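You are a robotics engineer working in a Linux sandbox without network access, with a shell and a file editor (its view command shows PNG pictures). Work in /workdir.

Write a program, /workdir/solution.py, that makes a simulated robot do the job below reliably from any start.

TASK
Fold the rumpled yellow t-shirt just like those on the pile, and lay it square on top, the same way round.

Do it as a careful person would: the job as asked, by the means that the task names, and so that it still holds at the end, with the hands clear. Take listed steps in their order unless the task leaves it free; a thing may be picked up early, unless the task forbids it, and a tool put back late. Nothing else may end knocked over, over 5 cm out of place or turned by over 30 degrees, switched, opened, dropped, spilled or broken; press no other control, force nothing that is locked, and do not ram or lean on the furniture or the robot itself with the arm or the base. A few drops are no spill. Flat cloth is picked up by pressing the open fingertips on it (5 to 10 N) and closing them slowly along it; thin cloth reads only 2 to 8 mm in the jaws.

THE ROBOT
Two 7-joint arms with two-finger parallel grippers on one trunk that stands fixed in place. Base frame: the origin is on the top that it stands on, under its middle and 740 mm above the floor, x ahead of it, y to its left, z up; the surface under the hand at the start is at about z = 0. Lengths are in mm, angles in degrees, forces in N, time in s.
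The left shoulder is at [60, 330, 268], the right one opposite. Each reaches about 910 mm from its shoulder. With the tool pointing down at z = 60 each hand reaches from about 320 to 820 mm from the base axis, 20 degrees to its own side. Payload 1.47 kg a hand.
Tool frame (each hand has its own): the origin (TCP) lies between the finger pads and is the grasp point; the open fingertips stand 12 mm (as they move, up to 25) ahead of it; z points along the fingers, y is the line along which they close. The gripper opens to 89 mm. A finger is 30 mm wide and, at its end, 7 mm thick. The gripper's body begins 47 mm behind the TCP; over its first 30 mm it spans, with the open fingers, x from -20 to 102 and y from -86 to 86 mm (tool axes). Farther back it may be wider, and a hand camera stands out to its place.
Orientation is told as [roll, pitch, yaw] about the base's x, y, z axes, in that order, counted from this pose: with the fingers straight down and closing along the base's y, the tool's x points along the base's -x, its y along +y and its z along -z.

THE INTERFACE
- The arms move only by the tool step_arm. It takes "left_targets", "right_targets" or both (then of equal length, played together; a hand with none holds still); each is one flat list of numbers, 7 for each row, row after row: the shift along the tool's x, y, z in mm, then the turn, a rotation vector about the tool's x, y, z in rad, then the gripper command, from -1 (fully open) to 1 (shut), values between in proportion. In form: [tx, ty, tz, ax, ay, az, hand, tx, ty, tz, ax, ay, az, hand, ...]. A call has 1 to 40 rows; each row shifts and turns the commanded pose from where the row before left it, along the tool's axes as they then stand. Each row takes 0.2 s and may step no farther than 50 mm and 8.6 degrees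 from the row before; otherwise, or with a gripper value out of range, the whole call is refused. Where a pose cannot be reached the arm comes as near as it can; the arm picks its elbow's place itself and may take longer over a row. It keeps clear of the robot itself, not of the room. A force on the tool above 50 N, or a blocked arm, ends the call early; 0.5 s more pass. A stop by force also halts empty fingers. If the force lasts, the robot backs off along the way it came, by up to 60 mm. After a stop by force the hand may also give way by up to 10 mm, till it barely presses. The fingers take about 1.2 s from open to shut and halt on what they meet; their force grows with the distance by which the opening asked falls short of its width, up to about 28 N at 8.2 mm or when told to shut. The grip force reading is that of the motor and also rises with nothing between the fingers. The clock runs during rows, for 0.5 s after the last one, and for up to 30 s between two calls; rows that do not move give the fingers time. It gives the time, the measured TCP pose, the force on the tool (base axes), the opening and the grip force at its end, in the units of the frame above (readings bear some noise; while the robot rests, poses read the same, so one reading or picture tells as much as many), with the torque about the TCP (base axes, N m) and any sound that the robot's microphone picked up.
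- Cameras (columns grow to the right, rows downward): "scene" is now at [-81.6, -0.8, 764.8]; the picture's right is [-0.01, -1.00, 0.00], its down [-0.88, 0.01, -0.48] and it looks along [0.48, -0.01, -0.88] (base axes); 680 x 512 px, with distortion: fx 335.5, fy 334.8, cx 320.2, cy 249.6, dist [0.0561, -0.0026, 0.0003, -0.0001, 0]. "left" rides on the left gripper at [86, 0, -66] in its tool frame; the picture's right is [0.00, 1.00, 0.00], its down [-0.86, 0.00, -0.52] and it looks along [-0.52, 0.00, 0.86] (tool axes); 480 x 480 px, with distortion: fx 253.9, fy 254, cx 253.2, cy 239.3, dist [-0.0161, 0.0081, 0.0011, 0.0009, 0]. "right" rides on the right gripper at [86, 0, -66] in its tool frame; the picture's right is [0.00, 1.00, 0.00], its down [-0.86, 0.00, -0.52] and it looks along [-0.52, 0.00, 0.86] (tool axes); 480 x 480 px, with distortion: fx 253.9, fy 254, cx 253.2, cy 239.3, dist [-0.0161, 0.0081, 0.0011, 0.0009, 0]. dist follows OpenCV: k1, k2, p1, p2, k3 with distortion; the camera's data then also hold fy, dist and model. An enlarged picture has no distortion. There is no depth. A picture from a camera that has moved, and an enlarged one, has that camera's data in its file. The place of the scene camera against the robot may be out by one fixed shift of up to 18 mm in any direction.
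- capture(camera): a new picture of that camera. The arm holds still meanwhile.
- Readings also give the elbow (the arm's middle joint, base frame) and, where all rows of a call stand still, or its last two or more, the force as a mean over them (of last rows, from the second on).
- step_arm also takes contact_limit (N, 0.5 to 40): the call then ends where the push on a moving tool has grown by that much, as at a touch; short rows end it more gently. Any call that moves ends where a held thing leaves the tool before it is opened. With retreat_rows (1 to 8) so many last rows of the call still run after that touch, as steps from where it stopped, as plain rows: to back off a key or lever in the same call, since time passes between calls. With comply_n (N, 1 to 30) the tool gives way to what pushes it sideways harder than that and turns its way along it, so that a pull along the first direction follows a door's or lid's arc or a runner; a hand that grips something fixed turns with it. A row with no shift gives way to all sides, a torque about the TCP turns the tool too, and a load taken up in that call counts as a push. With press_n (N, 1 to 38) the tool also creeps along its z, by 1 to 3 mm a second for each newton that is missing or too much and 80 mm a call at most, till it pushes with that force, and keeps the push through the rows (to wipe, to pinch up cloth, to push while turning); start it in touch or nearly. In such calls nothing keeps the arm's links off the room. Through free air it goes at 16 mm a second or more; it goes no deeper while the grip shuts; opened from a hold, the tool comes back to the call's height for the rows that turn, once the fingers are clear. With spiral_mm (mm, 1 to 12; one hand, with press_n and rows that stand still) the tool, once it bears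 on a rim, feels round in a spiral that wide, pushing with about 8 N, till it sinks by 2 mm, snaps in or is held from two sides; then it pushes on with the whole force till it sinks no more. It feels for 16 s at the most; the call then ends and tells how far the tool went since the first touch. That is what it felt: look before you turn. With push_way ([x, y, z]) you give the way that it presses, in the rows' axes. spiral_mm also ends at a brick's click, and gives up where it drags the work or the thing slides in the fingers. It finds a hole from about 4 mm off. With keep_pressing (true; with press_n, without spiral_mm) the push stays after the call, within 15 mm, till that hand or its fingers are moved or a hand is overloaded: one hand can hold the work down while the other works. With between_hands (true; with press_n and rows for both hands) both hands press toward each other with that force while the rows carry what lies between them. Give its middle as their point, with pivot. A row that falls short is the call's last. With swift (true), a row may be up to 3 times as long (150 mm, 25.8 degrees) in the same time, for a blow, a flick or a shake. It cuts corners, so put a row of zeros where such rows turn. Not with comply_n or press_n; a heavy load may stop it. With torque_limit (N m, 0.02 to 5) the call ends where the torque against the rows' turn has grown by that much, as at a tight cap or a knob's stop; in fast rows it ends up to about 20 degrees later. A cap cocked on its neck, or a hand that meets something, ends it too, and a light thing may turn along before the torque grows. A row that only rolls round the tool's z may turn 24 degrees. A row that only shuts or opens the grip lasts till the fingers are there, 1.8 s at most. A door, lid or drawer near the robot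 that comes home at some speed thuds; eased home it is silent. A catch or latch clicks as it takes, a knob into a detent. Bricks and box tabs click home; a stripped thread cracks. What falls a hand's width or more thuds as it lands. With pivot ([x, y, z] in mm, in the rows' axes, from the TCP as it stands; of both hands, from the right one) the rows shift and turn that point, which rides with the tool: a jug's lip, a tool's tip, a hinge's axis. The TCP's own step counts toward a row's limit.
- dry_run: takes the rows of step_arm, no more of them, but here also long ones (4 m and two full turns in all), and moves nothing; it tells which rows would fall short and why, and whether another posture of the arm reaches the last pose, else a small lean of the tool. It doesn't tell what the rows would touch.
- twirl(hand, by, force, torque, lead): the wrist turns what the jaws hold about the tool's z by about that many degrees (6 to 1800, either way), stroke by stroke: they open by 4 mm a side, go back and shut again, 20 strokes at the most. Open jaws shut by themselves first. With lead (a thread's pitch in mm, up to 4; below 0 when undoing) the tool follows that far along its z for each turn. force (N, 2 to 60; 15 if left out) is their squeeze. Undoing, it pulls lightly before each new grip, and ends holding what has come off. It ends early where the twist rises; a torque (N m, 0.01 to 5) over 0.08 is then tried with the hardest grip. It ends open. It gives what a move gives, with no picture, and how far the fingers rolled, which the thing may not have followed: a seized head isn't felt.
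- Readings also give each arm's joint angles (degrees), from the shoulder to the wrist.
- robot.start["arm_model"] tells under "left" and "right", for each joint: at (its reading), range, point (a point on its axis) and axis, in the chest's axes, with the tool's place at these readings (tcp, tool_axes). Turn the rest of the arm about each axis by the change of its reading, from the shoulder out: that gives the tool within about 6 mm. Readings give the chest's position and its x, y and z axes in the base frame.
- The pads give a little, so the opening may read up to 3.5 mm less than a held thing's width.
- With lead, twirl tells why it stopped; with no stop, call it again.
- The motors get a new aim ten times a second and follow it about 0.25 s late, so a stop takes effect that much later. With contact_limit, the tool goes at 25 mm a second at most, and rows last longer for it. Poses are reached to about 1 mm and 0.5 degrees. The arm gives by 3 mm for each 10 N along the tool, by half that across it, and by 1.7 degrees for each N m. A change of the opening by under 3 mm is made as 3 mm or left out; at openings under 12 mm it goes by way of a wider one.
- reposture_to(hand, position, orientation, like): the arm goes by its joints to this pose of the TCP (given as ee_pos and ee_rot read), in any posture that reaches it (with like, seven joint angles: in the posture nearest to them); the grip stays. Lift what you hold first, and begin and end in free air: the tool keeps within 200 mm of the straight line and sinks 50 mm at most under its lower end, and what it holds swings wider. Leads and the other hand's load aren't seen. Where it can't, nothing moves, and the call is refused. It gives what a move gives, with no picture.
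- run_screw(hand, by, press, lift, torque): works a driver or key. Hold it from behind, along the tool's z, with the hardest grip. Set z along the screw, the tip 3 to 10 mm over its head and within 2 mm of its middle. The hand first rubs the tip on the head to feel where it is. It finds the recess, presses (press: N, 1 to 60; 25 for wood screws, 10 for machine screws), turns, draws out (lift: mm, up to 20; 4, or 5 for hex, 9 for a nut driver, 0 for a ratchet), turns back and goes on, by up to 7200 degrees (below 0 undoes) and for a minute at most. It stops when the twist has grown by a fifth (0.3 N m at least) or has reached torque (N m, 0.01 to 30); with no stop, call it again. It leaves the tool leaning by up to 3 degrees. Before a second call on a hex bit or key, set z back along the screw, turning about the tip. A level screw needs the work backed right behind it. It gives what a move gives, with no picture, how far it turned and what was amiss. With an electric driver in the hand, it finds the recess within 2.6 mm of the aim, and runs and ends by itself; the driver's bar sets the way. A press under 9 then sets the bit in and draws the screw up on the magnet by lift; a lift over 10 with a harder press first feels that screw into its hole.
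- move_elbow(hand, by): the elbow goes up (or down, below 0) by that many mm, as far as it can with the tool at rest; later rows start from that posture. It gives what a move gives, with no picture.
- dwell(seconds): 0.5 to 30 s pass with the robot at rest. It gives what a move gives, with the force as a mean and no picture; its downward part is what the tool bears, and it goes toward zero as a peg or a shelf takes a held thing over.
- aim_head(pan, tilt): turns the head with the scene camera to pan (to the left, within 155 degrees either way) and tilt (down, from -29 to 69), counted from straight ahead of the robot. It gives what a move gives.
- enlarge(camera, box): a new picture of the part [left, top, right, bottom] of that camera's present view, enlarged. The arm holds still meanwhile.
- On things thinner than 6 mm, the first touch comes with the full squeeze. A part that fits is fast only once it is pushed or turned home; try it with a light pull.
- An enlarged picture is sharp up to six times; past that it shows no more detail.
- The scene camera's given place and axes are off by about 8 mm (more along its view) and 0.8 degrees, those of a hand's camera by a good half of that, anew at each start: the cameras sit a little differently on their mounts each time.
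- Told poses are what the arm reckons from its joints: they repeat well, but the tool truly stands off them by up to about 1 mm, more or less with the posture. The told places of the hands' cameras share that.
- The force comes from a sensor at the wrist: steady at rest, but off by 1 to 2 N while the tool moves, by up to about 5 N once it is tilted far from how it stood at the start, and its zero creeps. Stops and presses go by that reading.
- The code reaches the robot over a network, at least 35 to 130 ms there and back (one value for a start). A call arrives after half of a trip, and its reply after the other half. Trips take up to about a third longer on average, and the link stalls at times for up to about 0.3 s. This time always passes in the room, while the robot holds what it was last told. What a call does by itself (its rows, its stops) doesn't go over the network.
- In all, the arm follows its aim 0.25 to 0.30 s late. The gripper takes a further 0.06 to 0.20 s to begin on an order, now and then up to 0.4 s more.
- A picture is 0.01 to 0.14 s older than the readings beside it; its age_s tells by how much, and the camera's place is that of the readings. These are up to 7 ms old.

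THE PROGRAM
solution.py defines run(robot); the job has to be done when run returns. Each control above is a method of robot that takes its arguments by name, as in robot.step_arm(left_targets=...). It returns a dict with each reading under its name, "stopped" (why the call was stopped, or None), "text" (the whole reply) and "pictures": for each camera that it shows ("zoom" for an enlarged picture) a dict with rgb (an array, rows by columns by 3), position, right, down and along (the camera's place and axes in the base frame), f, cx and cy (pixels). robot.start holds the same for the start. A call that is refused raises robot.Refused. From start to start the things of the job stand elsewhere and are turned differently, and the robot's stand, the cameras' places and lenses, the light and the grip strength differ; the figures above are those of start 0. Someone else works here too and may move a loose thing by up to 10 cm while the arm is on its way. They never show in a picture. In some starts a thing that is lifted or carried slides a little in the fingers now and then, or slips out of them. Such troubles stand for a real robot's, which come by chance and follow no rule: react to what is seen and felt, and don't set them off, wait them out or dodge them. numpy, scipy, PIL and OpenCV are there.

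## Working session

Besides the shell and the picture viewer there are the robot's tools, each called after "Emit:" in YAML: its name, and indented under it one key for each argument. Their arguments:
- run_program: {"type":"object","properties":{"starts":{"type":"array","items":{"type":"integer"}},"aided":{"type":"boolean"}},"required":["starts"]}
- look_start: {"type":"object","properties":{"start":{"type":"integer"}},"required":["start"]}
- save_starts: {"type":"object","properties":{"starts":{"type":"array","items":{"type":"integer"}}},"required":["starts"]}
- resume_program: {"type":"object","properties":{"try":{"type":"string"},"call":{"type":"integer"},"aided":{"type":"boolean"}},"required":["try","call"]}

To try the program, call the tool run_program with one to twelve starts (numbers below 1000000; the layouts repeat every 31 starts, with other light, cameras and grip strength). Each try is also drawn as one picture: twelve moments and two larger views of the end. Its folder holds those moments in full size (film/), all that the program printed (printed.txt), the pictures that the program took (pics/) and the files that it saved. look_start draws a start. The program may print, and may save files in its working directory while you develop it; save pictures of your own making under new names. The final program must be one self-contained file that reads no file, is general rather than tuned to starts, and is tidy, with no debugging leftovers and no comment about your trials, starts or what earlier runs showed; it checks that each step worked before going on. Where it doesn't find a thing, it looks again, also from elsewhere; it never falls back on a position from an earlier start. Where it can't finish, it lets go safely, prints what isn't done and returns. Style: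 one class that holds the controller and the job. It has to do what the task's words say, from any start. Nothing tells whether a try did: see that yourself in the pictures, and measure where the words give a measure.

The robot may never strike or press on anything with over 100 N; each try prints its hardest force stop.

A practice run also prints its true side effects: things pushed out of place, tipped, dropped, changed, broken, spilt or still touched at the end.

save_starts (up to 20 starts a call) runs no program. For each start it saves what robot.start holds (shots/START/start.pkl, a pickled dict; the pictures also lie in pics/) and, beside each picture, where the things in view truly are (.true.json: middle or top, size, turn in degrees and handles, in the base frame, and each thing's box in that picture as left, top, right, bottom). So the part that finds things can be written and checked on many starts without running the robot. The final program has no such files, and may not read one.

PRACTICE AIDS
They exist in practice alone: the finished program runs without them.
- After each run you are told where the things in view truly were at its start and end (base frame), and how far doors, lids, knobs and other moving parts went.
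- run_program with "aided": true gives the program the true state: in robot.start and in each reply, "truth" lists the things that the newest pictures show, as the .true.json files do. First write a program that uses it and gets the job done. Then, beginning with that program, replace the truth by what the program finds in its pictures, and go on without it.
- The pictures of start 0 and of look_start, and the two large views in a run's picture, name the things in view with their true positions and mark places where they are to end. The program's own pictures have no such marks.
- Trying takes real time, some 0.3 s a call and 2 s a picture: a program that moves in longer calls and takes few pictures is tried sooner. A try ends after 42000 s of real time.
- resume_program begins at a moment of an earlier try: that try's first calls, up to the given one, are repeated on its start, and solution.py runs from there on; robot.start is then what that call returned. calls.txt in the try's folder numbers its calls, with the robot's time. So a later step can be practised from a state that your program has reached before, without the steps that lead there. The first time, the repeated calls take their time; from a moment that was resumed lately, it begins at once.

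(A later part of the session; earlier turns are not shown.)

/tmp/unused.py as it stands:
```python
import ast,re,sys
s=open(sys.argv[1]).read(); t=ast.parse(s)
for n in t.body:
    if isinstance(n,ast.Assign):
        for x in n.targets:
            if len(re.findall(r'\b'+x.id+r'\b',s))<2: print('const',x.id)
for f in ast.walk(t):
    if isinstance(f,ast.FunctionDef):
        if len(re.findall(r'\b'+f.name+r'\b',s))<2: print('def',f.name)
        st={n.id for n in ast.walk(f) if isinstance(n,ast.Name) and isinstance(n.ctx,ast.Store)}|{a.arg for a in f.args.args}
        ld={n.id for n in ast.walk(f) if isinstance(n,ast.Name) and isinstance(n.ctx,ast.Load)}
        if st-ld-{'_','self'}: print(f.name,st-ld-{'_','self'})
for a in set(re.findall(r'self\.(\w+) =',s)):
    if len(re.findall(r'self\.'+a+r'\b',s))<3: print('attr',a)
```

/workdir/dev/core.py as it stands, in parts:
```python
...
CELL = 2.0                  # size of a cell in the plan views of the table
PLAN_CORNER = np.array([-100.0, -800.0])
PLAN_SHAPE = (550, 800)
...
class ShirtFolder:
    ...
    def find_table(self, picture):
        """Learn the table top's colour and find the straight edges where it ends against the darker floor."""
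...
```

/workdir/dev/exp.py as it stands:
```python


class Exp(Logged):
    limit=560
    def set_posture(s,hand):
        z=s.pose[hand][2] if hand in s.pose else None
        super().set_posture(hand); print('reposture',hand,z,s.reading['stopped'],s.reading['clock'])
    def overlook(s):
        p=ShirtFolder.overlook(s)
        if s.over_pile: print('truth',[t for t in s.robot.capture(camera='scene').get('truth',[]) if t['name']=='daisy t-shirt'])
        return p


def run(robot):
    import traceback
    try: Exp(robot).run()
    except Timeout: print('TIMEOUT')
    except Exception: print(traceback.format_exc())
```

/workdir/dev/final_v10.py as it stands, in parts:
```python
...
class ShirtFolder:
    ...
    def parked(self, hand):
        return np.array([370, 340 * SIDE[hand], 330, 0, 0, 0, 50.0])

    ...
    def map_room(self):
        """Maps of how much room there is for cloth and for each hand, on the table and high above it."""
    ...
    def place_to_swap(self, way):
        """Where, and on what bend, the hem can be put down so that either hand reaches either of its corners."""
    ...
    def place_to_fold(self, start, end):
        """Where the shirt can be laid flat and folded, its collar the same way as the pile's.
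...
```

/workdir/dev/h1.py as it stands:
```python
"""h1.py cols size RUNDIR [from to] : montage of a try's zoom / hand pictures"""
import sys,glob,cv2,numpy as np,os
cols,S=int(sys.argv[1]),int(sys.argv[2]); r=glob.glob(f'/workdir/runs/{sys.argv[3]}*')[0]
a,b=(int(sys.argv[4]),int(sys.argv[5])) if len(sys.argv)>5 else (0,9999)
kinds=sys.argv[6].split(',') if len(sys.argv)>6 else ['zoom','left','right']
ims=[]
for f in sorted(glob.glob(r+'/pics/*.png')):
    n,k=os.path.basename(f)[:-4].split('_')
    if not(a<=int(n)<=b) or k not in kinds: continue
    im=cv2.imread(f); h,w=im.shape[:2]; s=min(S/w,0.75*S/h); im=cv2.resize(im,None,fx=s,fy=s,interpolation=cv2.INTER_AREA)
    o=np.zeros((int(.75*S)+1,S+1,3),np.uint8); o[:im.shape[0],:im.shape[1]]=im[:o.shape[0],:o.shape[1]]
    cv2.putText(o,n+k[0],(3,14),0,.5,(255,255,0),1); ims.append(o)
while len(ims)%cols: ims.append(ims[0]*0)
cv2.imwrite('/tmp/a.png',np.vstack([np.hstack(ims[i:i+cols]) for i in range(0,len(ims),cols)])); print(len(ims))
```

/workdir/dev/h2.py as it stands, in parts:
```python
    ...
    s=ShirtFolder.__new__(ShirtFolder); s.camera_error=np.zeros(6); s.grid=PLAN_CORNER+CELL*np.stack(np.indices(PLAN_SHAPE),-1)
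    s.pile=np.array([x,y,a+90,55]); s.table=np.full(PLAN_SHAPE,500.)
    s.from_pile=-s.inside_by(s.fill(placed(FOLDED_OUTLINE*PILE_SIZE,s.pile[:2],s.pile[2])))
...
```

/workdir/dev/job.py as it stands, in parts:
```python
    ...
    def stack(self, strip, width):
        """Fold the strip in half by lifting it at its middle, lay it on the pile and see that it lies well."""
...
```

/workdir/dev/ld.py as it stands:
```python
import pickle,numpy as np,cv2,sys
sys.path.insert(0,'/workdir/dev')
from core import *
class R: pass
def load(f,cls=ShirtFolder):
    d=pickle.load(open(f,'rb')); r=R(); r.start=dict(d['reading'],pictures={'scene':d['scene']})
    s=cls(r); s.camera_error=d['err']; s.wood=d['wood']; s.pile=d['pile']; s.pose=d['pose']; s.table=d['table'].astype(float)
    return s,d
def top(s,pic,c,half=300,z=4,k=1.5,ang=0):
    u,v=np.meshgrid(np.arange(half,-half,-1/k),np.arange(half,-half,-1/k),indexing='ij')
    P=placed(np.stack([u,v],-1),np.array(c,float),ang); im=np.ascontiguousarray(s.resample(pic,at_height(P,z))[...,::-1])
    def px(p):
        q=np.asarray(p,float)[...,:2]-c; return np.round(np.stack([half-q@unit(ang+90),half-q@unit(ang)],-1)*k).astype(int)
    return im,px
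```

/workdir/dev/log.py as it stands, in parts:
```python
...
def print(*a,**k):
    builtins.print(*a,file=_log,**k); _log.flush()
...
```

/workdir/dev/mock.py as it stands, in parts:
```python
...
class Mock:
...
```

View /tmp/a.png

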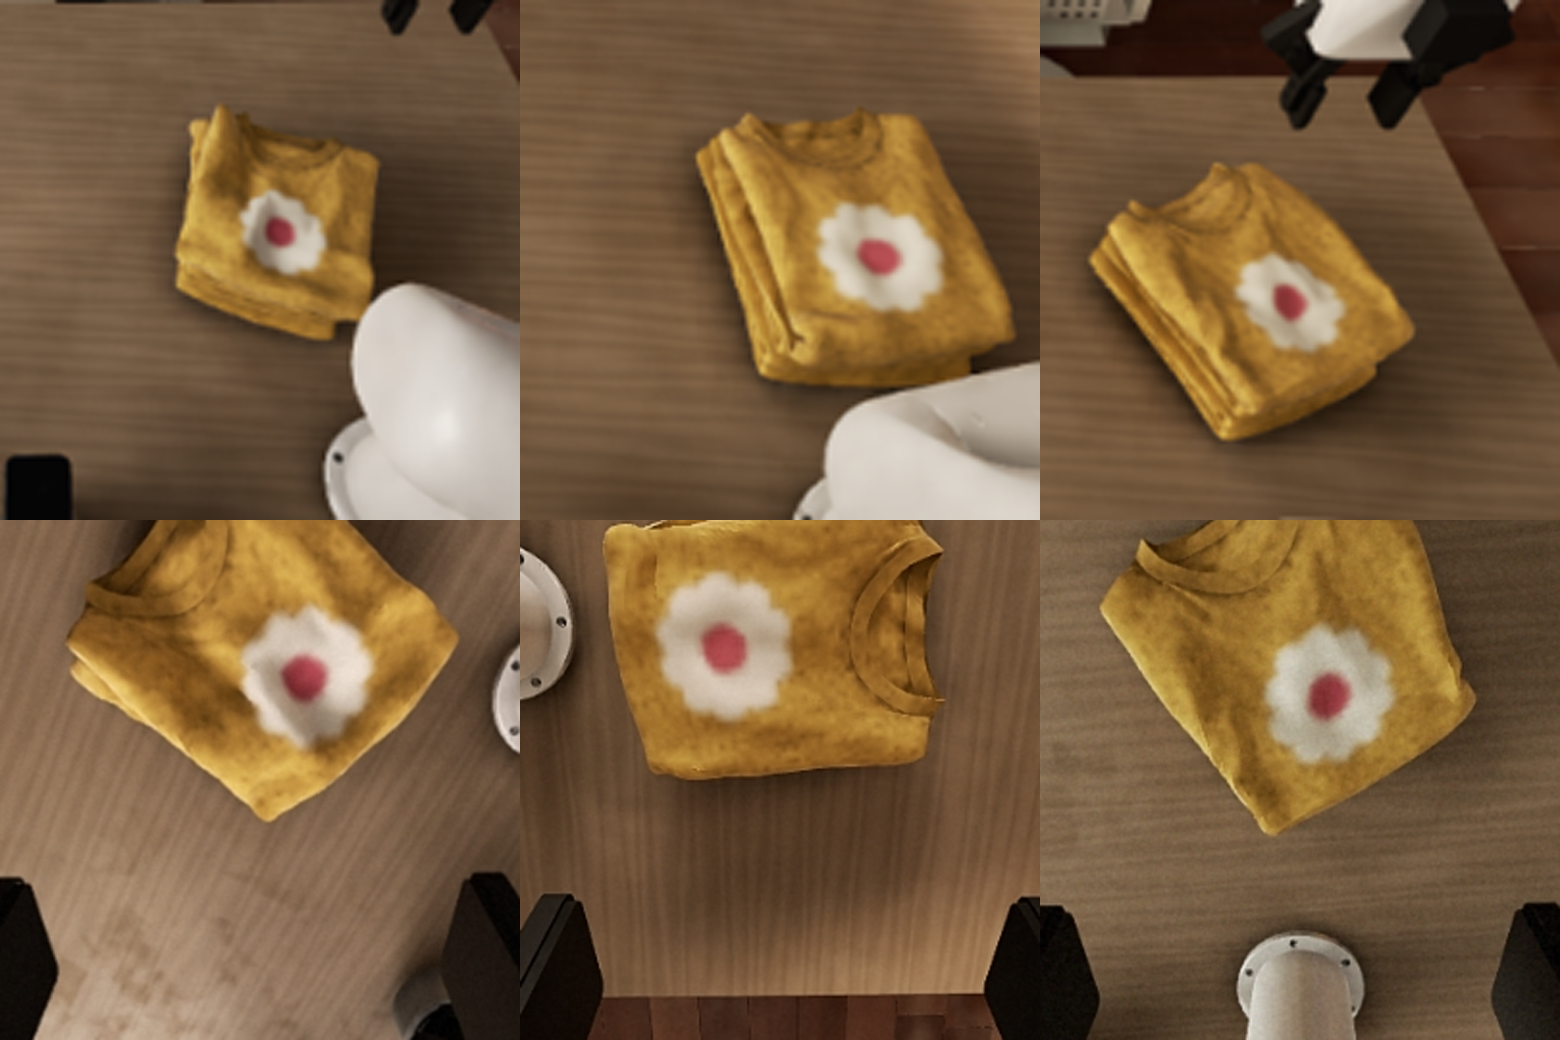

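```bash
cd /workdir/dev; cat core.py job.py log.py exp.py > ../solution.py; timeout 250 python3 m2.py 4 f 2>&1 | tail -25 | cut -c1-150 | tr '\n' '|'; echo; python3 final.py; cp ../solution.py final_v11.py; python3 /tmp/unused.py ../solution.py; awk 'length>120' ../solution.py | wc -l; (timeout 280 python3 m2.py 1 2>&1 | tail -4 | cut -c1-160) & (timeout 280 python3 k1.py f 1 6 10 14 2>&1 | cut -c1-170 ); wait; diff final_v10.py final_v11.py | grep -c '^>'
```

```text
[181.01142308   1.61796065  -0.5       ] 0.7571428571428571 8212|lost a pinch caught nothing|step 0.9|lost a pinch caught nothing|step 0.7|step 0.1|lost a pinch caught nothing|step 0.2|(array([ 3.78947033e+02,  9.59521253e-02, -5.46342165e-01]), np.float64(177.0))|step 0.0|lost a pinch caught nothing|step 2.0|step 0.0|lost a pinch caught nothing|step 0.1|step 0.0|step 0.5|step 0.1|77.20000000000036 0|
def __init__
attr pile_grips
0
Starting over: the shirt's front does not lie smooth on top.
The shirt is not folded on the pile: the shirt is not in sight.
202.9999999999978 0
== 1 way 1 ooo [(B,[390.0,-84.0,25.0,142.0,0.0,0.0,0.0],-35),[472.0,144.0,210.0],(34,[-76,36]),(sh,-42,[160.0,0.0,16.0]),[[-20,-45,19],[0,-20,22]],[[0,45,35],[0,45,22]],[
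     side1 gap -15 {'l': [373, 224, 30, 56, 26, -42, 0], 'r': [166, -98, 37, 56, 17, -11, 0]}
     side1 gap -15 {'l': [373, 224, 39, 56, 26, -42, 24], 'r': [166, -98, 41, 56, 17, -11, 24]}
     side1 gap -31 {'l': [355, 252, 69, 56, 26, -42, 24], 'r': [154, -90, 83, 56, 17, -11, 24]}
== 6 way 1 ooo [(B,[481.0,-52.0,25.0,162.0,0.0,0.0,0.0],-35),[460.0,96.0,200.0],(34,[-66,46]),(sh,-42,[220.0,-72.0,24.0]),[[0,-45,31],[-20,-45,28]],[[0,45,47],[0,45,22]],
     side1 gap -12 {'l': [528, 226, 72, 16, 12, -43, 24], 'r': [187, 127, 69, 16, -7, -49, 24]}
     side1 gap -8 {'l': [370, 340, 330, 0, 0, 0, 50], 'r': [370, -340, 330, 0, 0, 0, 50]}
== 10 way -1 ooo [(B,[481.0,-98.0,25.0,-8.0,-0.0,-0.0,0.0],-35),[496.0,24.0,190.0],(34,[-46,-114]),(sh,42,[592.0,-252.0,148.0]),[[0,-20,29],[0,-45,26]],[[0,45,24],[0,45,4
== 14 way 1 ooo [(B,[517.0,68.0,25.0,162.0,0.0,0.0,0.0],-35),[544.0,72.0,180.0],(34,[-66,46]),(sh,-42,[148.0,36.0,24.0]),[[0,-33,16],[0,-45,57]],[[0,33,27],[0,45,42]],[19
     side2 gap -9 {'l': [183, -85, 79, 8, -5, 33, 24], 'r': [557, -40, 72, 8, -6, 45, 24]}
     side2 gap -8 {'l': [370, 340, 330, 0, 0, 0, 50], 'r': [370, -340, 330, 0, 0, 0, 50]}
35
```

```bash
cd /workdir/dev; cat > k3.py <<'E'
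import sys,pickle,numpy as np,mock
R=[]
for v in('final_v10.py','final_v11.py'):
    G={}; exec(open(v).read(),G); R.append(G)
for k in map(int,sys.argv[1:]):
    o=[]
    for G in R:
        s=G['ShirtFolder'](mock.Mock(k)); s.table,s.pile,s.camera_error,s.scene,s.wood=pickle.load(open(f'/tmp/k2_{k}.pkl','rb'))
        for h in G['HANDS']: s.pose[h]=s.parked(h)
        s.map_room(); o.append(np.array([s.place_to_fold(*G['BY_HEM']),s.place_to_fold(*G['BY_SHOULDERS']),s.place_to_swap(-s.way)[0],s.stage]))
    d=np.abs(o[0]-o[1]).max(1)>0
    if d.any(): print(k,[(n,o[0][i].astype(int).tolist(),o[1][i].astype(int).tolist()) for i,n in enumerate(('hem','sh','swap','stage')) if d[i]])
E
(python3 k3.py $(seq 0 15) & python3 k3.py $(seq 16 30); wait) | sort -n
```

```text
21 [('stage', [232, 132, -10], [244, 156, -10])]
23 [('hem', [628, -48, 204], [640, -48, 204])]
27 [('hem', [208, 180, 0], [208, 192, 0])]
```

Emit:
run_program:
  starts: [384,385,386,387,388,389,390,391,392,393,394,395]
  aided: false

```text
start 384: the program ran to its end; ended at 187 s after 92 calls; force stops 0; side effects: none; picture: runs/027_start384/film.png
truly, at the start (base frame, mm): daisy t-shirt middle [395.0, -13.0, 26.0], its own corners (two of the hem, then the upper outer ends) [[409.0, -26.0, 1.0], [401.0, 40.0, 1.0], [395.0, 82.0, 5.0], [426.0, -106.0, 1.0]], the middle of its top edge [441.0, 93.0, 1.0], 24% lying open; folded daisy t-shirt middle [261.0, -313.0, 52.0], turned -88.0 degrees; folded daisy t-shirt middle [268.0, -306.0, 31.0], turned -87.0 degrees; folded daisy t-shirt middle [262.0, -315.0, 10.0], turned -90.0 degrees
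truly, at the end (base frame, mm): daisy t-shirt middle [246.0, -313.0, 77.0], its own corners (two of the hem, then the upper outer ends) [[324.0, -301.0, 80.0], [323.0, -329.0, 75.0], [312.0, -267.0, 83.0], [277.0, -318.0, 76.0]], the middle of its top edge [356.0, -304.0, 67.0], 27% lying open; folded daisy t-shirt middle [261.0, -313.0, 52.0], turned -88.0 degrees; folded daisy t-shirt middle [268.0, -306.0, 31.0], turned -87.0 degrees; folded daisy t-shirt middle [262.0, -315.0, 10.0], turned -90.0 degrees

start 385: the program ran to its end; ended at 245 s after 109 calls; force stops 0; side effects: none; picture: runs/027_start385/film.png
truly, at the start (base frame, mm): daisy t-shirt middle [336.0, 34.0, 26.0], its own corners (two of the hem, then the upper outer ends) [[353.0, 28.0, 1.0], [318.0, 85.0, 1.0], [295.0, 120.0, 5.0], [403.0, -38.0, 1.0]], the middle of its top edge [333.0, 149.0, 1.0], 24% lying open; folded daisy t-shirt middle [280.0, -408.0, 52.0], turned -112.0 degrees; folded daisy t-shirt middle [285.0, -405.0, 31.0], turned -111.0 degrees
truly, at the end (base frame, mm): daisy t-shirt middle [270.0, -401.0, 76.0], its own corners (two of the hem, then the upper outer ends) [[358.0, -409.0, 74.0], [343.0, -446.0, 66.0], [332.0, -369.0, 82.0], [314.0, -411.0, 82.0]], the middle of its top edge [370.0, -449.0, 64.0], 28% lying open; folded daisy t-shirt middle [280.0, -408.0, 52.0], turned -112.0 degrees; folded daisy t-shirt middle [285.0, -405.0, 31.0], turned -111.0 degrees; folded daisy t-shirt middle [277.0, -407.0, 10.0], turned -114.0 degrees

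start 386: the program ran to its end; ended at 202 s after 92 calls; force stops 0; side effects: none; picture: runs/027_start386/film.png
truly, at the start (base frame, mm): daisy t-shirt middle [239.0, 87.0, 26.0], its own corners (two of the hem, then the upper outer ends) [[257.0, 83.0, 1.0], [215.0, 135.0, 1.0], [188.0, 167.0, 5.0], [315.0, 24.0, 1.0]], the middle of its top edge [221.0, 201.0, 1.0], 24% lying open; folded daisy t-shirt middle [367.0, -277.0, 52.0], turned -96.0 degrees; folded daisy t-shirt middle [372.0, -276.0, 31.0], turned -95.0 degrees; folded daisy t-shirt middle [366.0, -284.0, 10.0], turned -97.0 degrees
truly, at the end (base frame, mm): daisy t-shirt middle [354.0, -275.0, 77.0], its own corners (two of the hem, then the upper outer ends) [[449.0, -248.0, 75.0], [425.0, -337.0, 69.0], [408.0, -245.0, 82.0], [408.0, -271.0, 75.0]], the middle of its top edge [465.0, -279.0, 64.0], 27% lying open; folded daisy t-shirt middle [367.0, -277.0, 52.0], turned -96.0 degrees; folded daisy t-shirt middle [372.0, -276.0, 31.0], turned -95.0 degrees; folded daisy t-shirt middle [366.0, -284.0, 10.0], turned -97.0 degrees

start 387: the program ran to its end; ended at 251 s after 118 calls; force stops 0; side effects: none; picture: runs/027_start387/film.png
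truly, at the start (base frame, mm): daisy t-shirt middle [237.0, 88.0, 26.0], its own corners (two of the hem, then the upper outer ends) [[221.0, 98.0, 1.0], [244.0, 35.0, 1.0], [259.0, -4.0, 5.0], [185.0, 172.0, 1.0]], the middle of its top edge [217.0, -25.0, 1.0], 24% lying open; folded daisy t-shirt middle [303.0, 436.0, 52.0], turned 107.0 degrees; folded daisy t-shirt middle [299.0, 430.0, 31.0], turned 109.0 degrees; folded daisy t-shirt middle [302.0, 435.0, 10.0], turned 106.0 degrees
truly, at the end (base frame, mm): daisy t-shirt middle [312.0, 439.0, 75.0], its own corners (two of the hem, then the upper outer ends) [[246.0, 349.0, 71.0], [233.0, 426.0, 75.0], [288.0, 365.0, 85.0], [267.0, 443.0, 70.0]], the middle of its top edge [208.0, 404.0, 64.0], 26% lying open; folded daisy t-shirt middle [303.0, 436.0, 52.0], turned 107.0 degrees; folded daisy t-shirt middle [299.0, 430.0, 31.0], turned 109.0 degrees; folded daisy t-shirt middle [302.0, 435.0, 10.0], turned 106.0 degrees

start 388: the program ran to its end; ended at 188 s after 90 calls; force stops 0; side effects: none; picture: runs/027_start388/film.png
truly, at the start (base frame, mm): daisy t-shirt middle [266.0, -58.0, 26.0], its own corners (two of the hem, then the upper outer ends) [[285.0, -58.0, 1.0], [232.0, -17.0, 1.0], [198.0, 8.0, 5.0], [355.0, -101.0, 1.0]], the middle of its top edge [222.0, 48.0, 1.0], 24% lying open; folded daisy t-shirt middle [301.0, -444.0, 52.0], turned -94.0 degrees; folded daisy t-shirt middle [307.0, -442.0, 31.0], turned -93.0 degrees; folded daisy t-shirt middle [301.0, -450.0, 10.0], turned -96.0 degrees
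truly, at the end (base frame, mm): daisy t-shirt middle [291.0, -444.0, 76.0], its own corners (two of the hem, then the upper outer ends) [[382.0, -398.0, 71.0], [351.0, -516.0, 75.0], [346.0, -417.0, 80.0], [360.0, -458.0, 70.0]], the middle of its top edge [401.0, -453.0, 64.0], 28% lying open; folded daisy t-shirt middle [301.0, -444.0, 52.0], turned -94.0 degrees; folded daisy t-shirt middle [307.0, -442.0, 31.0], turned -93.0 degrees; folded daisy t-shirt middle [301.0, -450.0, 10.0], turned -96.0 degrees

start 389: the program ran to its end; ended at 256 s after 117 calls; force stops 0; side effects: none; picture: runs/027_start389/film.png
truly, at the start (base frame, mm): daisy t-shirt middle [315.0, -62.0, 26.0], its own corners (two of the hem, then the upper outer ends) [[299.0, -51.0, 1.0], [318.0, -115.0, 1.0], [331.0, -155.0, 5.0], [269.0, 26.0, 1.0]], the middle of its top edge [287.0, -173.0, 1.0], 24% lying open; folded daisy t-shirt middle [391.0, 372.0, 52.0], turned 61.0 degrees; folded daisy t-shirt middle [386.0, 366.0, 31.0], turned 62.0 degrees; folded daisy t-shirt middle [394.0, 369.0, 10.0], turned 60.0 degrees
truly, at the end (base frame, mm): daisy t-shirt middle [397.0, 369.0, 74.0], its own corners (two of the hem, then the upper outer ends) [[288.0, 366.0, 70.0], [351.0, 445.0, 71.0], [335.0, 353.0, 77.0], [342.0, 411.0, 79.0]], the middle of its top edge [303.0, 425.0, 64.0], 29% lying open; folded daisy t-shirt middle [391.0, 372.0, 52.0], turned 61.0 degrees; folded daisy t-shirt middle [386.0, 366.0, 31.0], turned 62.0 degrees; folded daisy t-shirt middle [394.0, 369.0, 10.0], turned 60.0 degrees

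start 390: the program ran to its end; ended at 200 s after 97 calls; force stops 0; side effects: none; picture: runs/027_start390/film.png
truly, at the start (base frame, mm): daisy t-shirt middle [238.0, 64.0, 26.0], its own corners (two of the hem, then the upper outer ends) [[255.0, 55.0, 1.0], [229.0, 117.0, 1.0], [212.0, 155.0, 5.0], [294.0, -17.0, 1.0]], the middle of its top edge [253.0, 178.0, 1.0], 24% lying open; folded daisy t-shirt middle [320.0, -341.0, 52.0], turned -60.0 degrees; folded daisy t-shirt middle [321.0, -339.0, 31.0], turned -59.0 degrees; folded daisy t-shirt middle [320.0, -347.0, 10.0], turned -62.0 degrees
truly, at the end (base frame, mm): daisy t-shirt middle [307.0, -347.0, 74.0], its own corners (two of the hem, then the upper outer ends) [[365.0, -230.0, 80.0], [418.0, -362.0, 64.0], [325.0, -305.0, 72.0], [349.0, -347.0, 72.0]], the middle of its top edge [396.0, -282.0, 69.0], 28% lying open; folded daisy t-shirt middle [320.0, -341.0, 52.0], turned -60.0 degrees; folded daisy t-shirt middle [321.0, -339.0, 31.0], turned -59.0 degrees; folded daisy t-shirt middle [320.0, -347.0, 10.0], turned -62.0 degrees

start 391: the program ran to its end; ended at 224 s after 100 calls; force stops 0; side effects: kt tee on the floor; picture: runs/027_start391/film.png
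truly, at the start (base frame, mm): daisy t-shirt middle [174.0, 19.0, 26.0], its own corners (two of the hem, then the upper outer ends) [[193.0, 15.0, 1.0], [151.0, 67.0, 1.0], [125.0, 100.0, 5.0], [250.0, -45.0, 1.0]], the middle of its top edge [158.0, 133.0, 1.0], 24% lying open; folded daisy t-shirt middle [279.0, -205.0, 52.0], turned -108.0 degrees; folded daisy t-shirt middle [285.0, -204.0, 31.0], turned -107.0 degrees; folded daisy t-shirt middle [277.0, -206.0, 10.0], turned -110.0 degrees
truly, at the end (base frame, mm): daisy t-shirt middle [682.0, -206.0, -714.0], its own corners (two of the hem, then the upper outer ends) [[726.0, -253.0, -730.0], [690.0, -257.0, -737.0], [654.0, -238.0, -739.0], [603.0, -241.0, -739.0]], the middle of its top edge [709.0, -127.0, -738.0], 21% lying open; folded daisy t-shirt middle [279.0, -205.0, 52.0], turned -108.0 degrees; folded daisy t-shirt middle [285.0, -204.0, 31.0], turned -107.0 degrees; folded daisy t-shirt middle [277.0, -206.0, 10.0], turned -110.0 degrees
Starting over: the shirt slipped out of the fingers.
Starting over: a pinch caught nothing.
The shirt is not folded on the pile: the shirt is not in sight.

start 392: the program ran to its end; ended at 190 s after 90 calls; force stops 0; side effects: none; picture: runs/027_start392/film.png
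truly, at the start (base frame, mm): daisy t-shirt middle [359.0, -90.0, 26.0], its own corners (two of the hem, then the upper outer ends) [[374.0, -101.0, 1.0], [357.0, -36.0, 1.0], [345.0, 4.0, 5.0], [403.0, -178.0, 1.0]], the middle of its top edge [389.0, 21.0, 1.0], 23% lying open; folded daisy t-shirt middle [373.0, -375.0, 52.0], turned -116.0 degrees; folded daisy t-shirt middle [378.0, -369.0, 31.0], turned -115.0 degrees; folded daisy t-shirt middle [370.0, -372.0, 10.0], turned -118.0 degrees
truly, at the end (base frame, mm): daisy t-shirt middle [360.0, -364.0, 76.0], its own corners (two of the hem, then the upper outer ends) [[459.0, -359.0, 78.0], [404.0, -432.0, 78.0], [422.0, -338.0, 82.0], [392.0, -396.0, 86.0]], the middle of its top edge [466.0, -406.0, 66.0], 27% lying open; folded daisy t-shirt middle [373.0, -374.0, 52.0], turned -116.0 degrees; folded daisy t-shirt middle [378.0, -369.0, 31.0], turned -115.0 degrees; folded daisy t-shirt middle [370.0, -372.0, 10.0], turned -118.0 degrees

start 393: the program ran to its end; ended at 193 s after 91 calls; force stops 0; side effects: none; picture: runs/027_start393/film.png
truly, at the start (base frame, mm): daisy t-shirt middle [333.0, 43.0, 26.0], its own corners (two of the hem, then the upper outer ends) [[350.0, 34.0, 1.0], [323.0, 96.0, 1.0], [305.0, 134.0, 5.0], [391.0, -37.0, 1.0]], the middle of its top edge [346.0, 157.0, 1.0], 24% lying open; folded daisy t-shirt middle [396.0, -252.0, 52.0], turned -97.0 degrees; folded daisy t-shirt middle [402.0, -252.0, 31.0], turned -96.0 degrees; folded daisy t-shirt middle [395.0, -260.0, 10.0], turned -98.0 degrees
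truly, at the end (base frame, mm): daisy t-shirt middle [380.0, -251.0, 77.0], its own corners (two of the hem, then the upper outer ends) [[459.0, -238.0, 86.0], [441.0, -294.0, 73.0], [432.0, -245.0, 80.0], [436.0, -240.0, 74.0]], the middle of its top edge [487.0, -260.0, 64.0], 27% lying open; folded daisy t-shirt middle [396.0, -252.0, 52.0], turned -97.0 degrees; folded daisy t-shirt middle [402.0, -252.0, 31.0], turned -96.0 degrees; folded daisy t-shirt middle [395.0, -260.0, 10.0], turned -98.0 degrees

start 394: the program ran to its end; ended at 333 s after 147 calls; force stops 0; side effects: none; picture: runs/027_start394/film.png
truly, at the start (base frame, mm): daisy t-shirt middle [226.0, 0.0, 26.0], its own corners (two of the hem, then the upper outer ends) [[244.0, -5.0, 1.0], [205.0, 49.0, 1.0], [179.0, 82.0, 5.0], [299.0, -67.0, 1.0]], the middle of its top edge [214.0, 114.0, 1.0], 24% lying open; folded daisy t-shirt middle [283.0, -331.0, 52.0], turned -72.0 degrees; folded daisy t-shirt middle [287.0, -325.0, 31.0], turned -70.0 degrees; folded daisy t-shirt middle [284.0, -330.0, 10.0], turned -73.0 degrees
truly, at the end (base frame, mm): daisy t-shirt middle [268.0, -332.0, 75.0], its own corners (two of the hem, then the upper outer ends) [[347.0, -278.0, 69.0], [384.0, -376.0, 69.0], [289.0, -286.0, 80.0], [325.0, -323.0, 74.0]], the middle of its top edge [374.0, -302.0, 65.0], 27% lying open; folded daisy t-shirt middle [283.0, -331.0, 52.0], turned -72.0 degrees; folded daisy t-shirt middle [287.0, -325.0, 31.0], turned -70.0 degrees; folded daisy t-shirt middle [284.0, -330.0, 10.0], turned -73.0 degrees

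start 395: the program ran to its end; ended at 244 s after 109 calls; force stops 0; side effects: none; picture: runs/027_start395/film.png
truly, at the start (base frame, mm): daisy t-shirt middle [347.0, -109.0, 26.0], its own corners (two of the hem, then the upper outer ends) [[330.0, -103.0, 1.0], [365.0, -159.0, 1.0], [387.0, -195.0, 5.0], [280.0, -37.0, 1.0]], the middle of its top edge [350.0, -224.0, 1.0], 24% lying open; folded daisy t-shirt middle [379.0, 208.0, 52.0], turned 73.0 degrees; folded daisy t-shirt middle [374.0, 208.0, 31.0], turned 74.0 degrees; folded daisy t-shirt middle [381.0, 210.0, 10.0], turned 71.0 degrees
truly, at the end (base frame, mm): daisy t-shirt middle [381.0, 209.0, 76.0], its own corners (two of the hem, then the upper outer ends) [[279.0, 147.0, 67.0], [336.0, 287.0, 76.0], [297.0, 206.0, 64.0], [362.0, 215.0, 73.0]], the middle of its top edge [280.0, 246.0, 64.0], 29% lying open; folded daisy t-shirt middle [380.0, 208.0, 52.0], turned 73.0 degrees; folded daisy t-shirt middle [374.0, 208.0, 31.0], turned 74.0 degrees; folded daisy t-shirt middle [381.0, 210.0, 10.0], turned 71.0 degrees
```

```bash
cd /workdir/dev; cat >> piles.txt <<'E'
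384 261 -313 -88
385 280 -408 -112
386 367 -277 -96
387 303 436 107
388 301 -444 -94
389 391 372 61
390 320 -341 -60
391 279 -205 -108
392 373 -374 -116
393 396 -252 -97
394 283 -331 -72
395 380 208 73
E
python3 h2.py 4 1.25 027 all; cp /tmp/a.png /tmp/b.png; python3 h1.py 6 300 027_start391 14 400 zoom,scene; awk '{printf "%s:%s:%s ",$1,$2,substr($4,1,4)}' ../runs/027_start391/calls.txt
```

```text
30
1:3.6:repo 2:7.3:repo 3:8.6:aim_ 4:8.8:capt 5:11.0:step 6:11.1:enla 7:12.9:step 8:13.1:enla 9:15.3:step 10:15.4:enla 11:18.5:step 12:18.7:capt 13:19.0:capt 14:21.2:step 15:22.6:aim_ 16:22.7:capt 17:24.5:step 18:26.3:aim_ 19:26.4:capt 20:29.0:step 21:30.4:aim_ 22:30.6:capt 23:30.8:enla 24:33.0:step 25:34.1:aim_ 26:34.3:capt 27:34.6:capt 28:34.8:capt 29:35.0:enla 30:37.1:step 31:39.1:step 32:45.9:repo 33:48.5:step 34:53.2:step 35:57.1:step 36:61.4:step 37:61.6:enla 38:64.4:step 39:68.8:step 40:73.0:step 41:76.9:step 42:77.1:enla 43:82.9:step 44:83.0:enla 45:84.7:step 46:87.2:step 47:95.8:step 48:99.1:step 49:101.6:step 50:103.1:step 51:105.9:step 52:109.8:repo 53:115.4:step 54:116.9:step 55:120.0:step 56:120.1:capt 57:120.3:capt 58:120.5:enla 59:123.6:step 60:128.3:step 61:132.0:step 62:135.5:step 63:135.8:enla 64:139.0:step 65:143.1:step 66:147.0:step 67:150.8:step 68:151.0:enla 69:156.2:step 70:156.3:enla 71:159.0:step 72:161.1:step 73:165.4:step 74:168.8:step 75:170.9:step 76:171.0:enla 77:176.2:step 78:176.4:enla 79:178.3:step 80:180.8:step 81:189.5:step 82:191.6:step 83:193.5:step 84:202.0:step 85:205.0:step 86:208.2:step 87:208.3:capt 88:208.6:capt 89:210.7:step 90:212.2:aim_ 91:212.3:capt 92:214.1:step 93:215.8:aim_ 94:215.9:capt 95:218.5:step 96:219.9:aim_ 97:220.0:capt 98:222.2:step 99:223.3:aim_ 100:223.5:capt Traceback (most recent call last):
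  File "/workdir/dev/h2.py", line 19, in <module>
    try: s.compare(bare,laid); ok='ok'
         ~~~~~~~~~^^^^^^^^^^^
  File "<string>", line 1480, in compare
AttributeError: 'ShirtFolder' object has no attribute 'narrowing'
```

View /tmp/b.png

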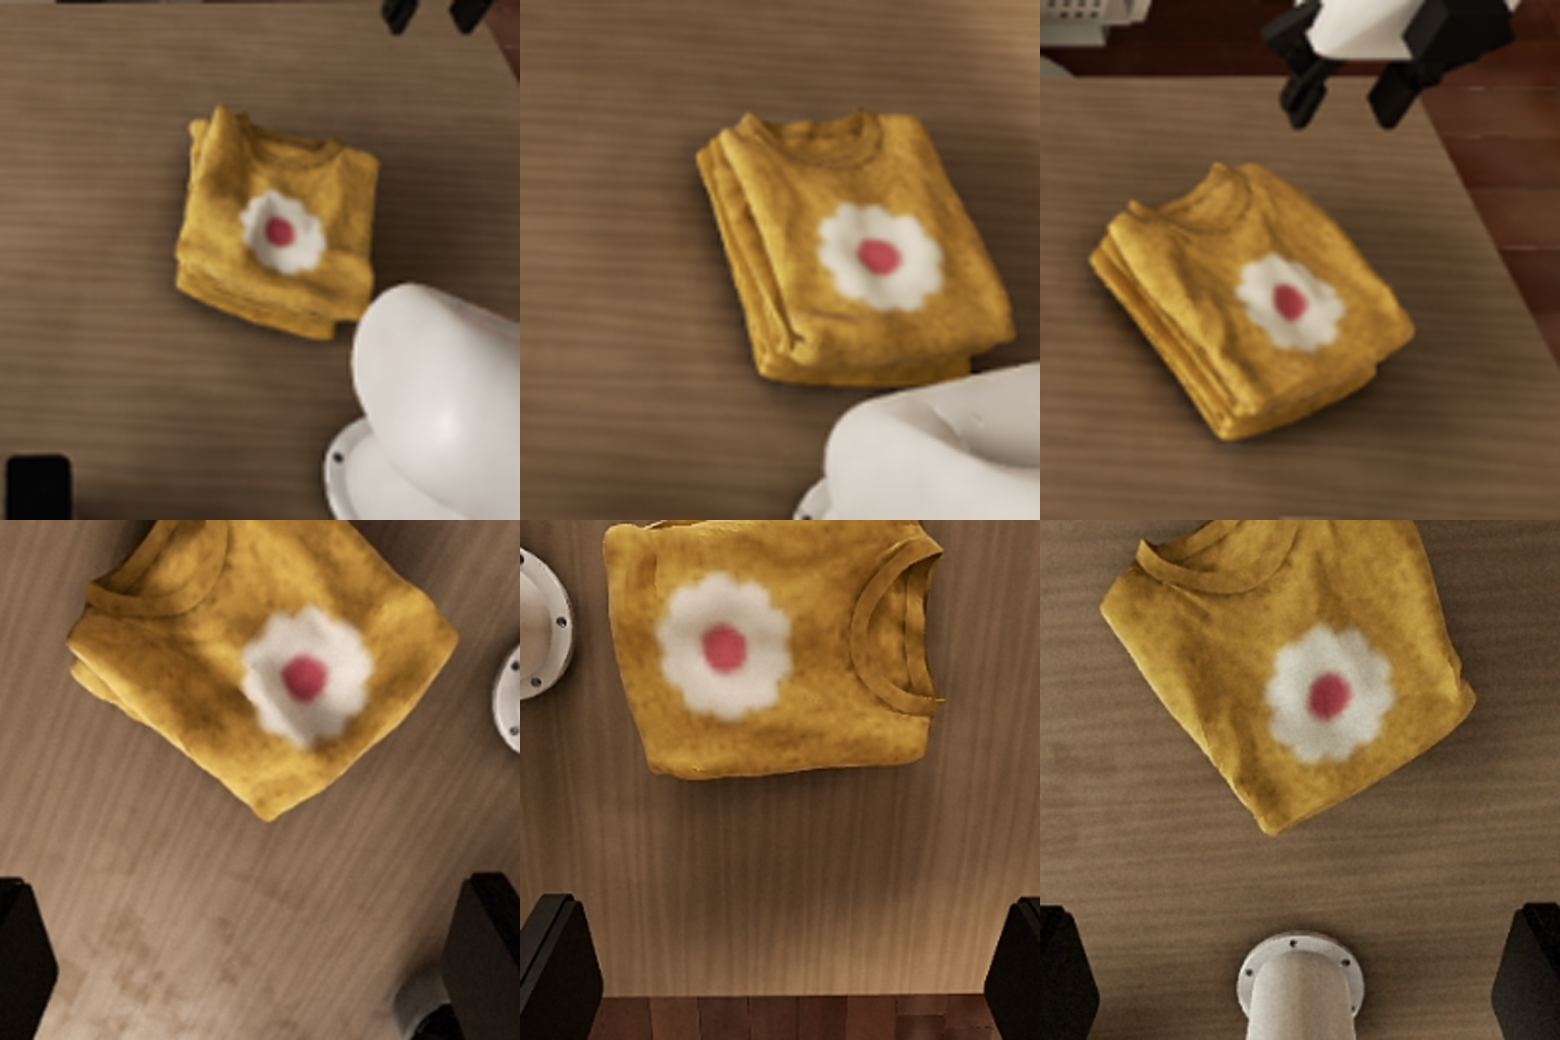

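View /tmp/a.png

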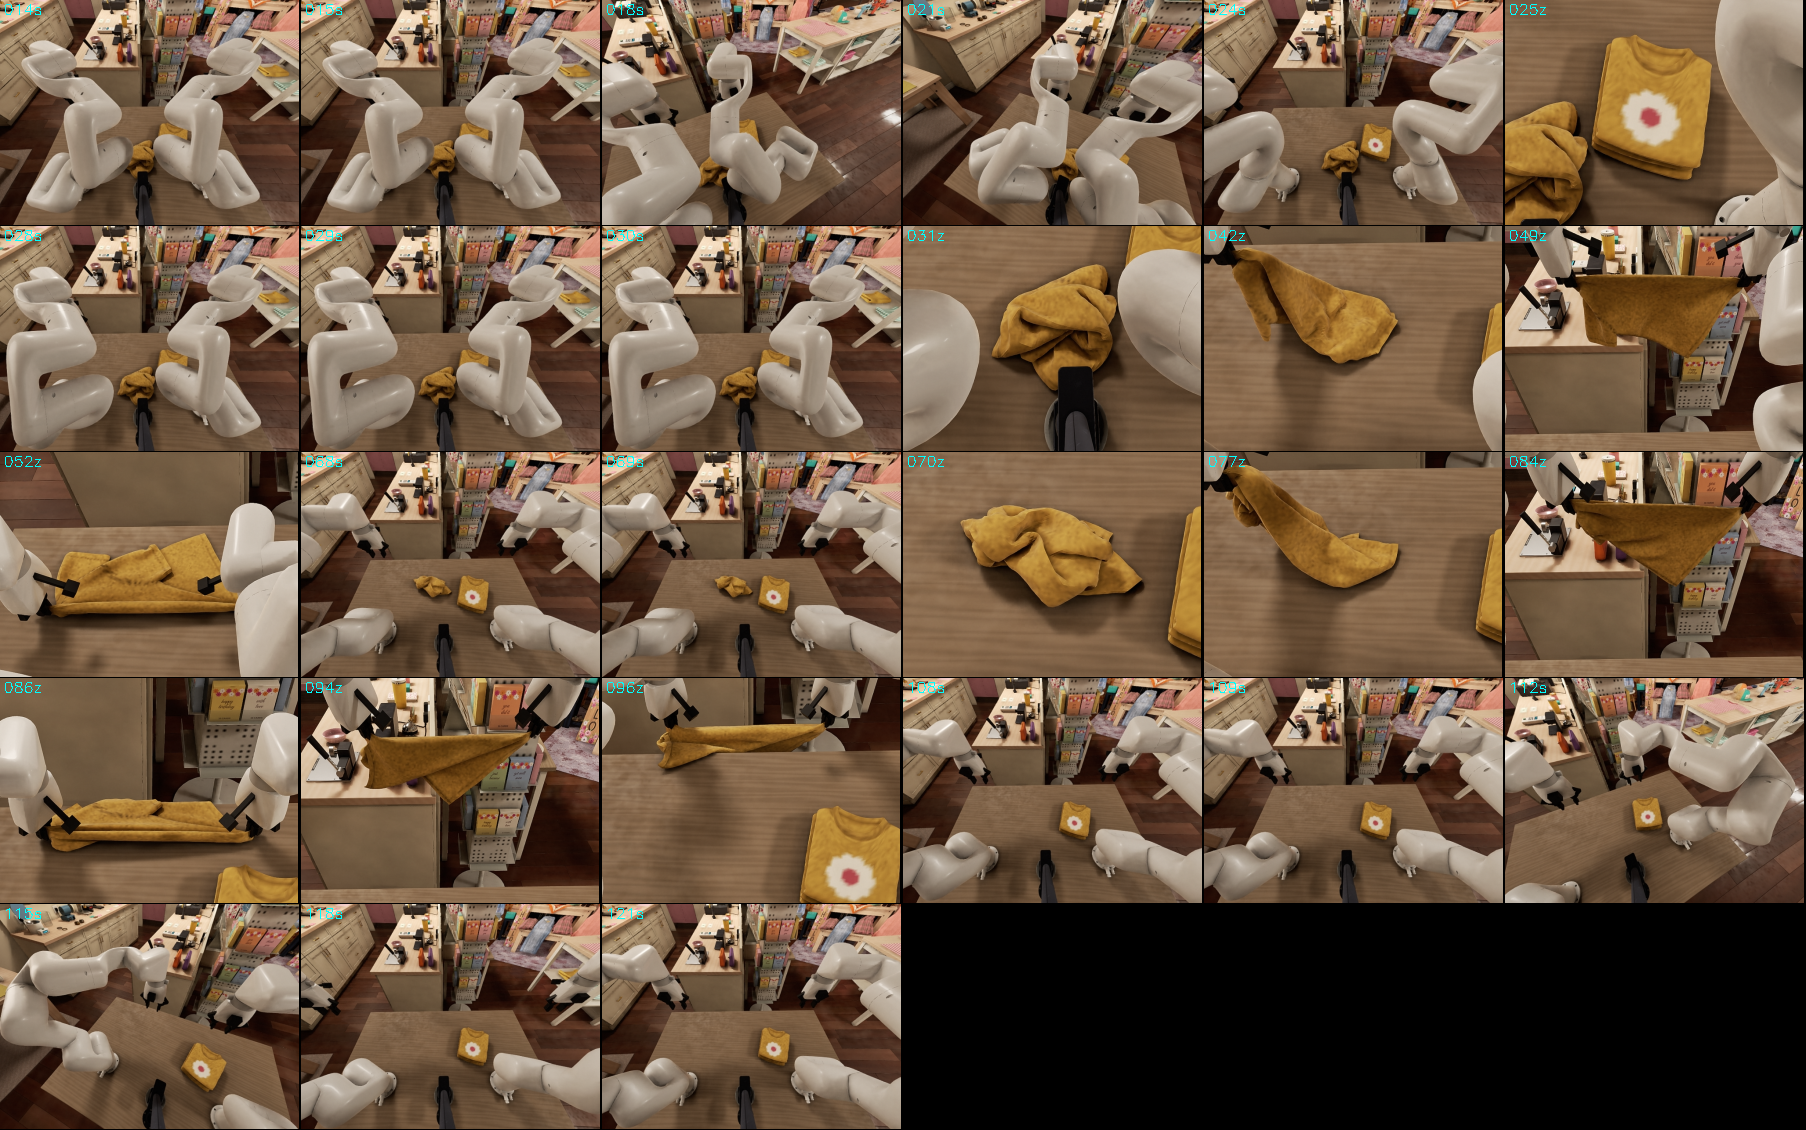

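```bash
cd /workdir/dev; sed -i 's/s.pile=np.array(\[x,y,a+90,55\]);/s.narrowing=0; s.pile=np.array([x,y,a+90,55]);/' h2.py; python3 h2.py 4 1.25 027 all; cp /tmp/a.png /tmp/b.png
cat > h3.py <<'E'
"""find_table on the recorded picture of unaided tries"""
import sys,glob,json,numpy as np,cv2
exec(open('core.py').read()+open('job.py').read())
def pic(f):
    d=json.load(open(f[:-4]+'.json')); d['rgb']=cv2.imread(f)[...,::-1].copy(); return d
for r in sorted(sum((glob.glob(f'../runs/{a}*') for a in sys.argv[1].split(',')),[])):
    F=sorted(glob.glob(r+'/pics/*_scene.png'))
    s=ShirtFolder.__new__(ShirtFolder); s.camera_error=np.zeros(6); s.grid=PLAN_CORNER+CELL*np.stack(np.indices(PLAN_SHAPE),-1)
    o=[]; s.note=lambda *w:o.append([round(float(x)) for x in w[1:]])
    s.find_table(pic(F[2])); print(r[8:],F[2][-13:-10],o)
E
python3 h3.py 027; python3 h1.py 4 440 027_start391 0 14 zoom,scene
```

```text
384 113_right.png ok [-3 5 -5 5 ] [4 2 7 ] [  2 -10 ]
385 132_right.png ok [ 3 5 11 2 ] [ 6 15 4 ] [  8 -14 ]
386 114_right.png ok [-2 5 0 4 ] [4 9 2 ] [-2 -7 ]
387 141_left.png ok [ 4 1 0 -2 ] [ 3 10 2 ] [  8 -10 ]
388 111_right.png ok [-2 3 6 12 ] [ 4 14 9 ] [ 1 -6 ]
389 142_left.png ok [0 2 8 7 ] [4 9 5 ] [ 7 -3 ]
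390 119_right.png ok [-2 5 4 3 ] [3 7 5 ] [-4 1 ]
392 111_right.png ok [-4 7 6 -4 ] [4 8 2 ] [ 1 -5 ]
393 112_right.png ok [-6 5 -2 8 ] [5 3 8 ] [ -1 -10 ]
394 176_right.png ok [-5 5 -1 4 ] [2 6 7 ] [2 4 ]
395 133_left.png ok [ 7 -2 3 19 ] [ 3 9 13 ] [ 13 -11 ]
027_start384 014 [[90, 156, 556], [180, 382, 326], [270, 264, 646], [360, 192, 466]]
027_start385 014 [[0, 181, 460], [90, 122, 542], [180, 405, 310], [270, 260, 670]]
027_start386 014 [[0, 257, 350], [90, 196, 628], [180, 162, 344], [270, 208, 562]]
027_start387 014 [[90, 171, 724], [180, 302, 290], [270, 225, 488], [360, 564, 394]]
027_start388 014 [[89, 226, 524], [179, 340, 304], [269, 266, 688], [359, 255, 400]]
027_start389 014 [[1, 539, 464], [91, 268, 638], [181, 555, 338], [271, 263, 560]]
027_start390 014 [[0, 233, 344], [90, 199, 542], [180, 18, 160], [270, 231, 658]]
027_start391 014 [[2, 15, 320], [92, 223, 572], [182, 7, 230], [272, 126, 584]]
027_start392 014 [[90, 280, 460], [180, 73, 302], [270, 298, 734], [360, 167, 430]]
027_start393 014 [[1, 208, 428], [91, 110, 538], [181, 11, 268], [271, 246, 674]]
027_start394 014 [[0, 168, 392], [90, 9, 502], [180, 3, 244], [270, 268, 670]]
027_start395 014 [[90, 228, 598], [180, 465, 286], [270, 261, 578], [360, 480, 496]]
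8
```

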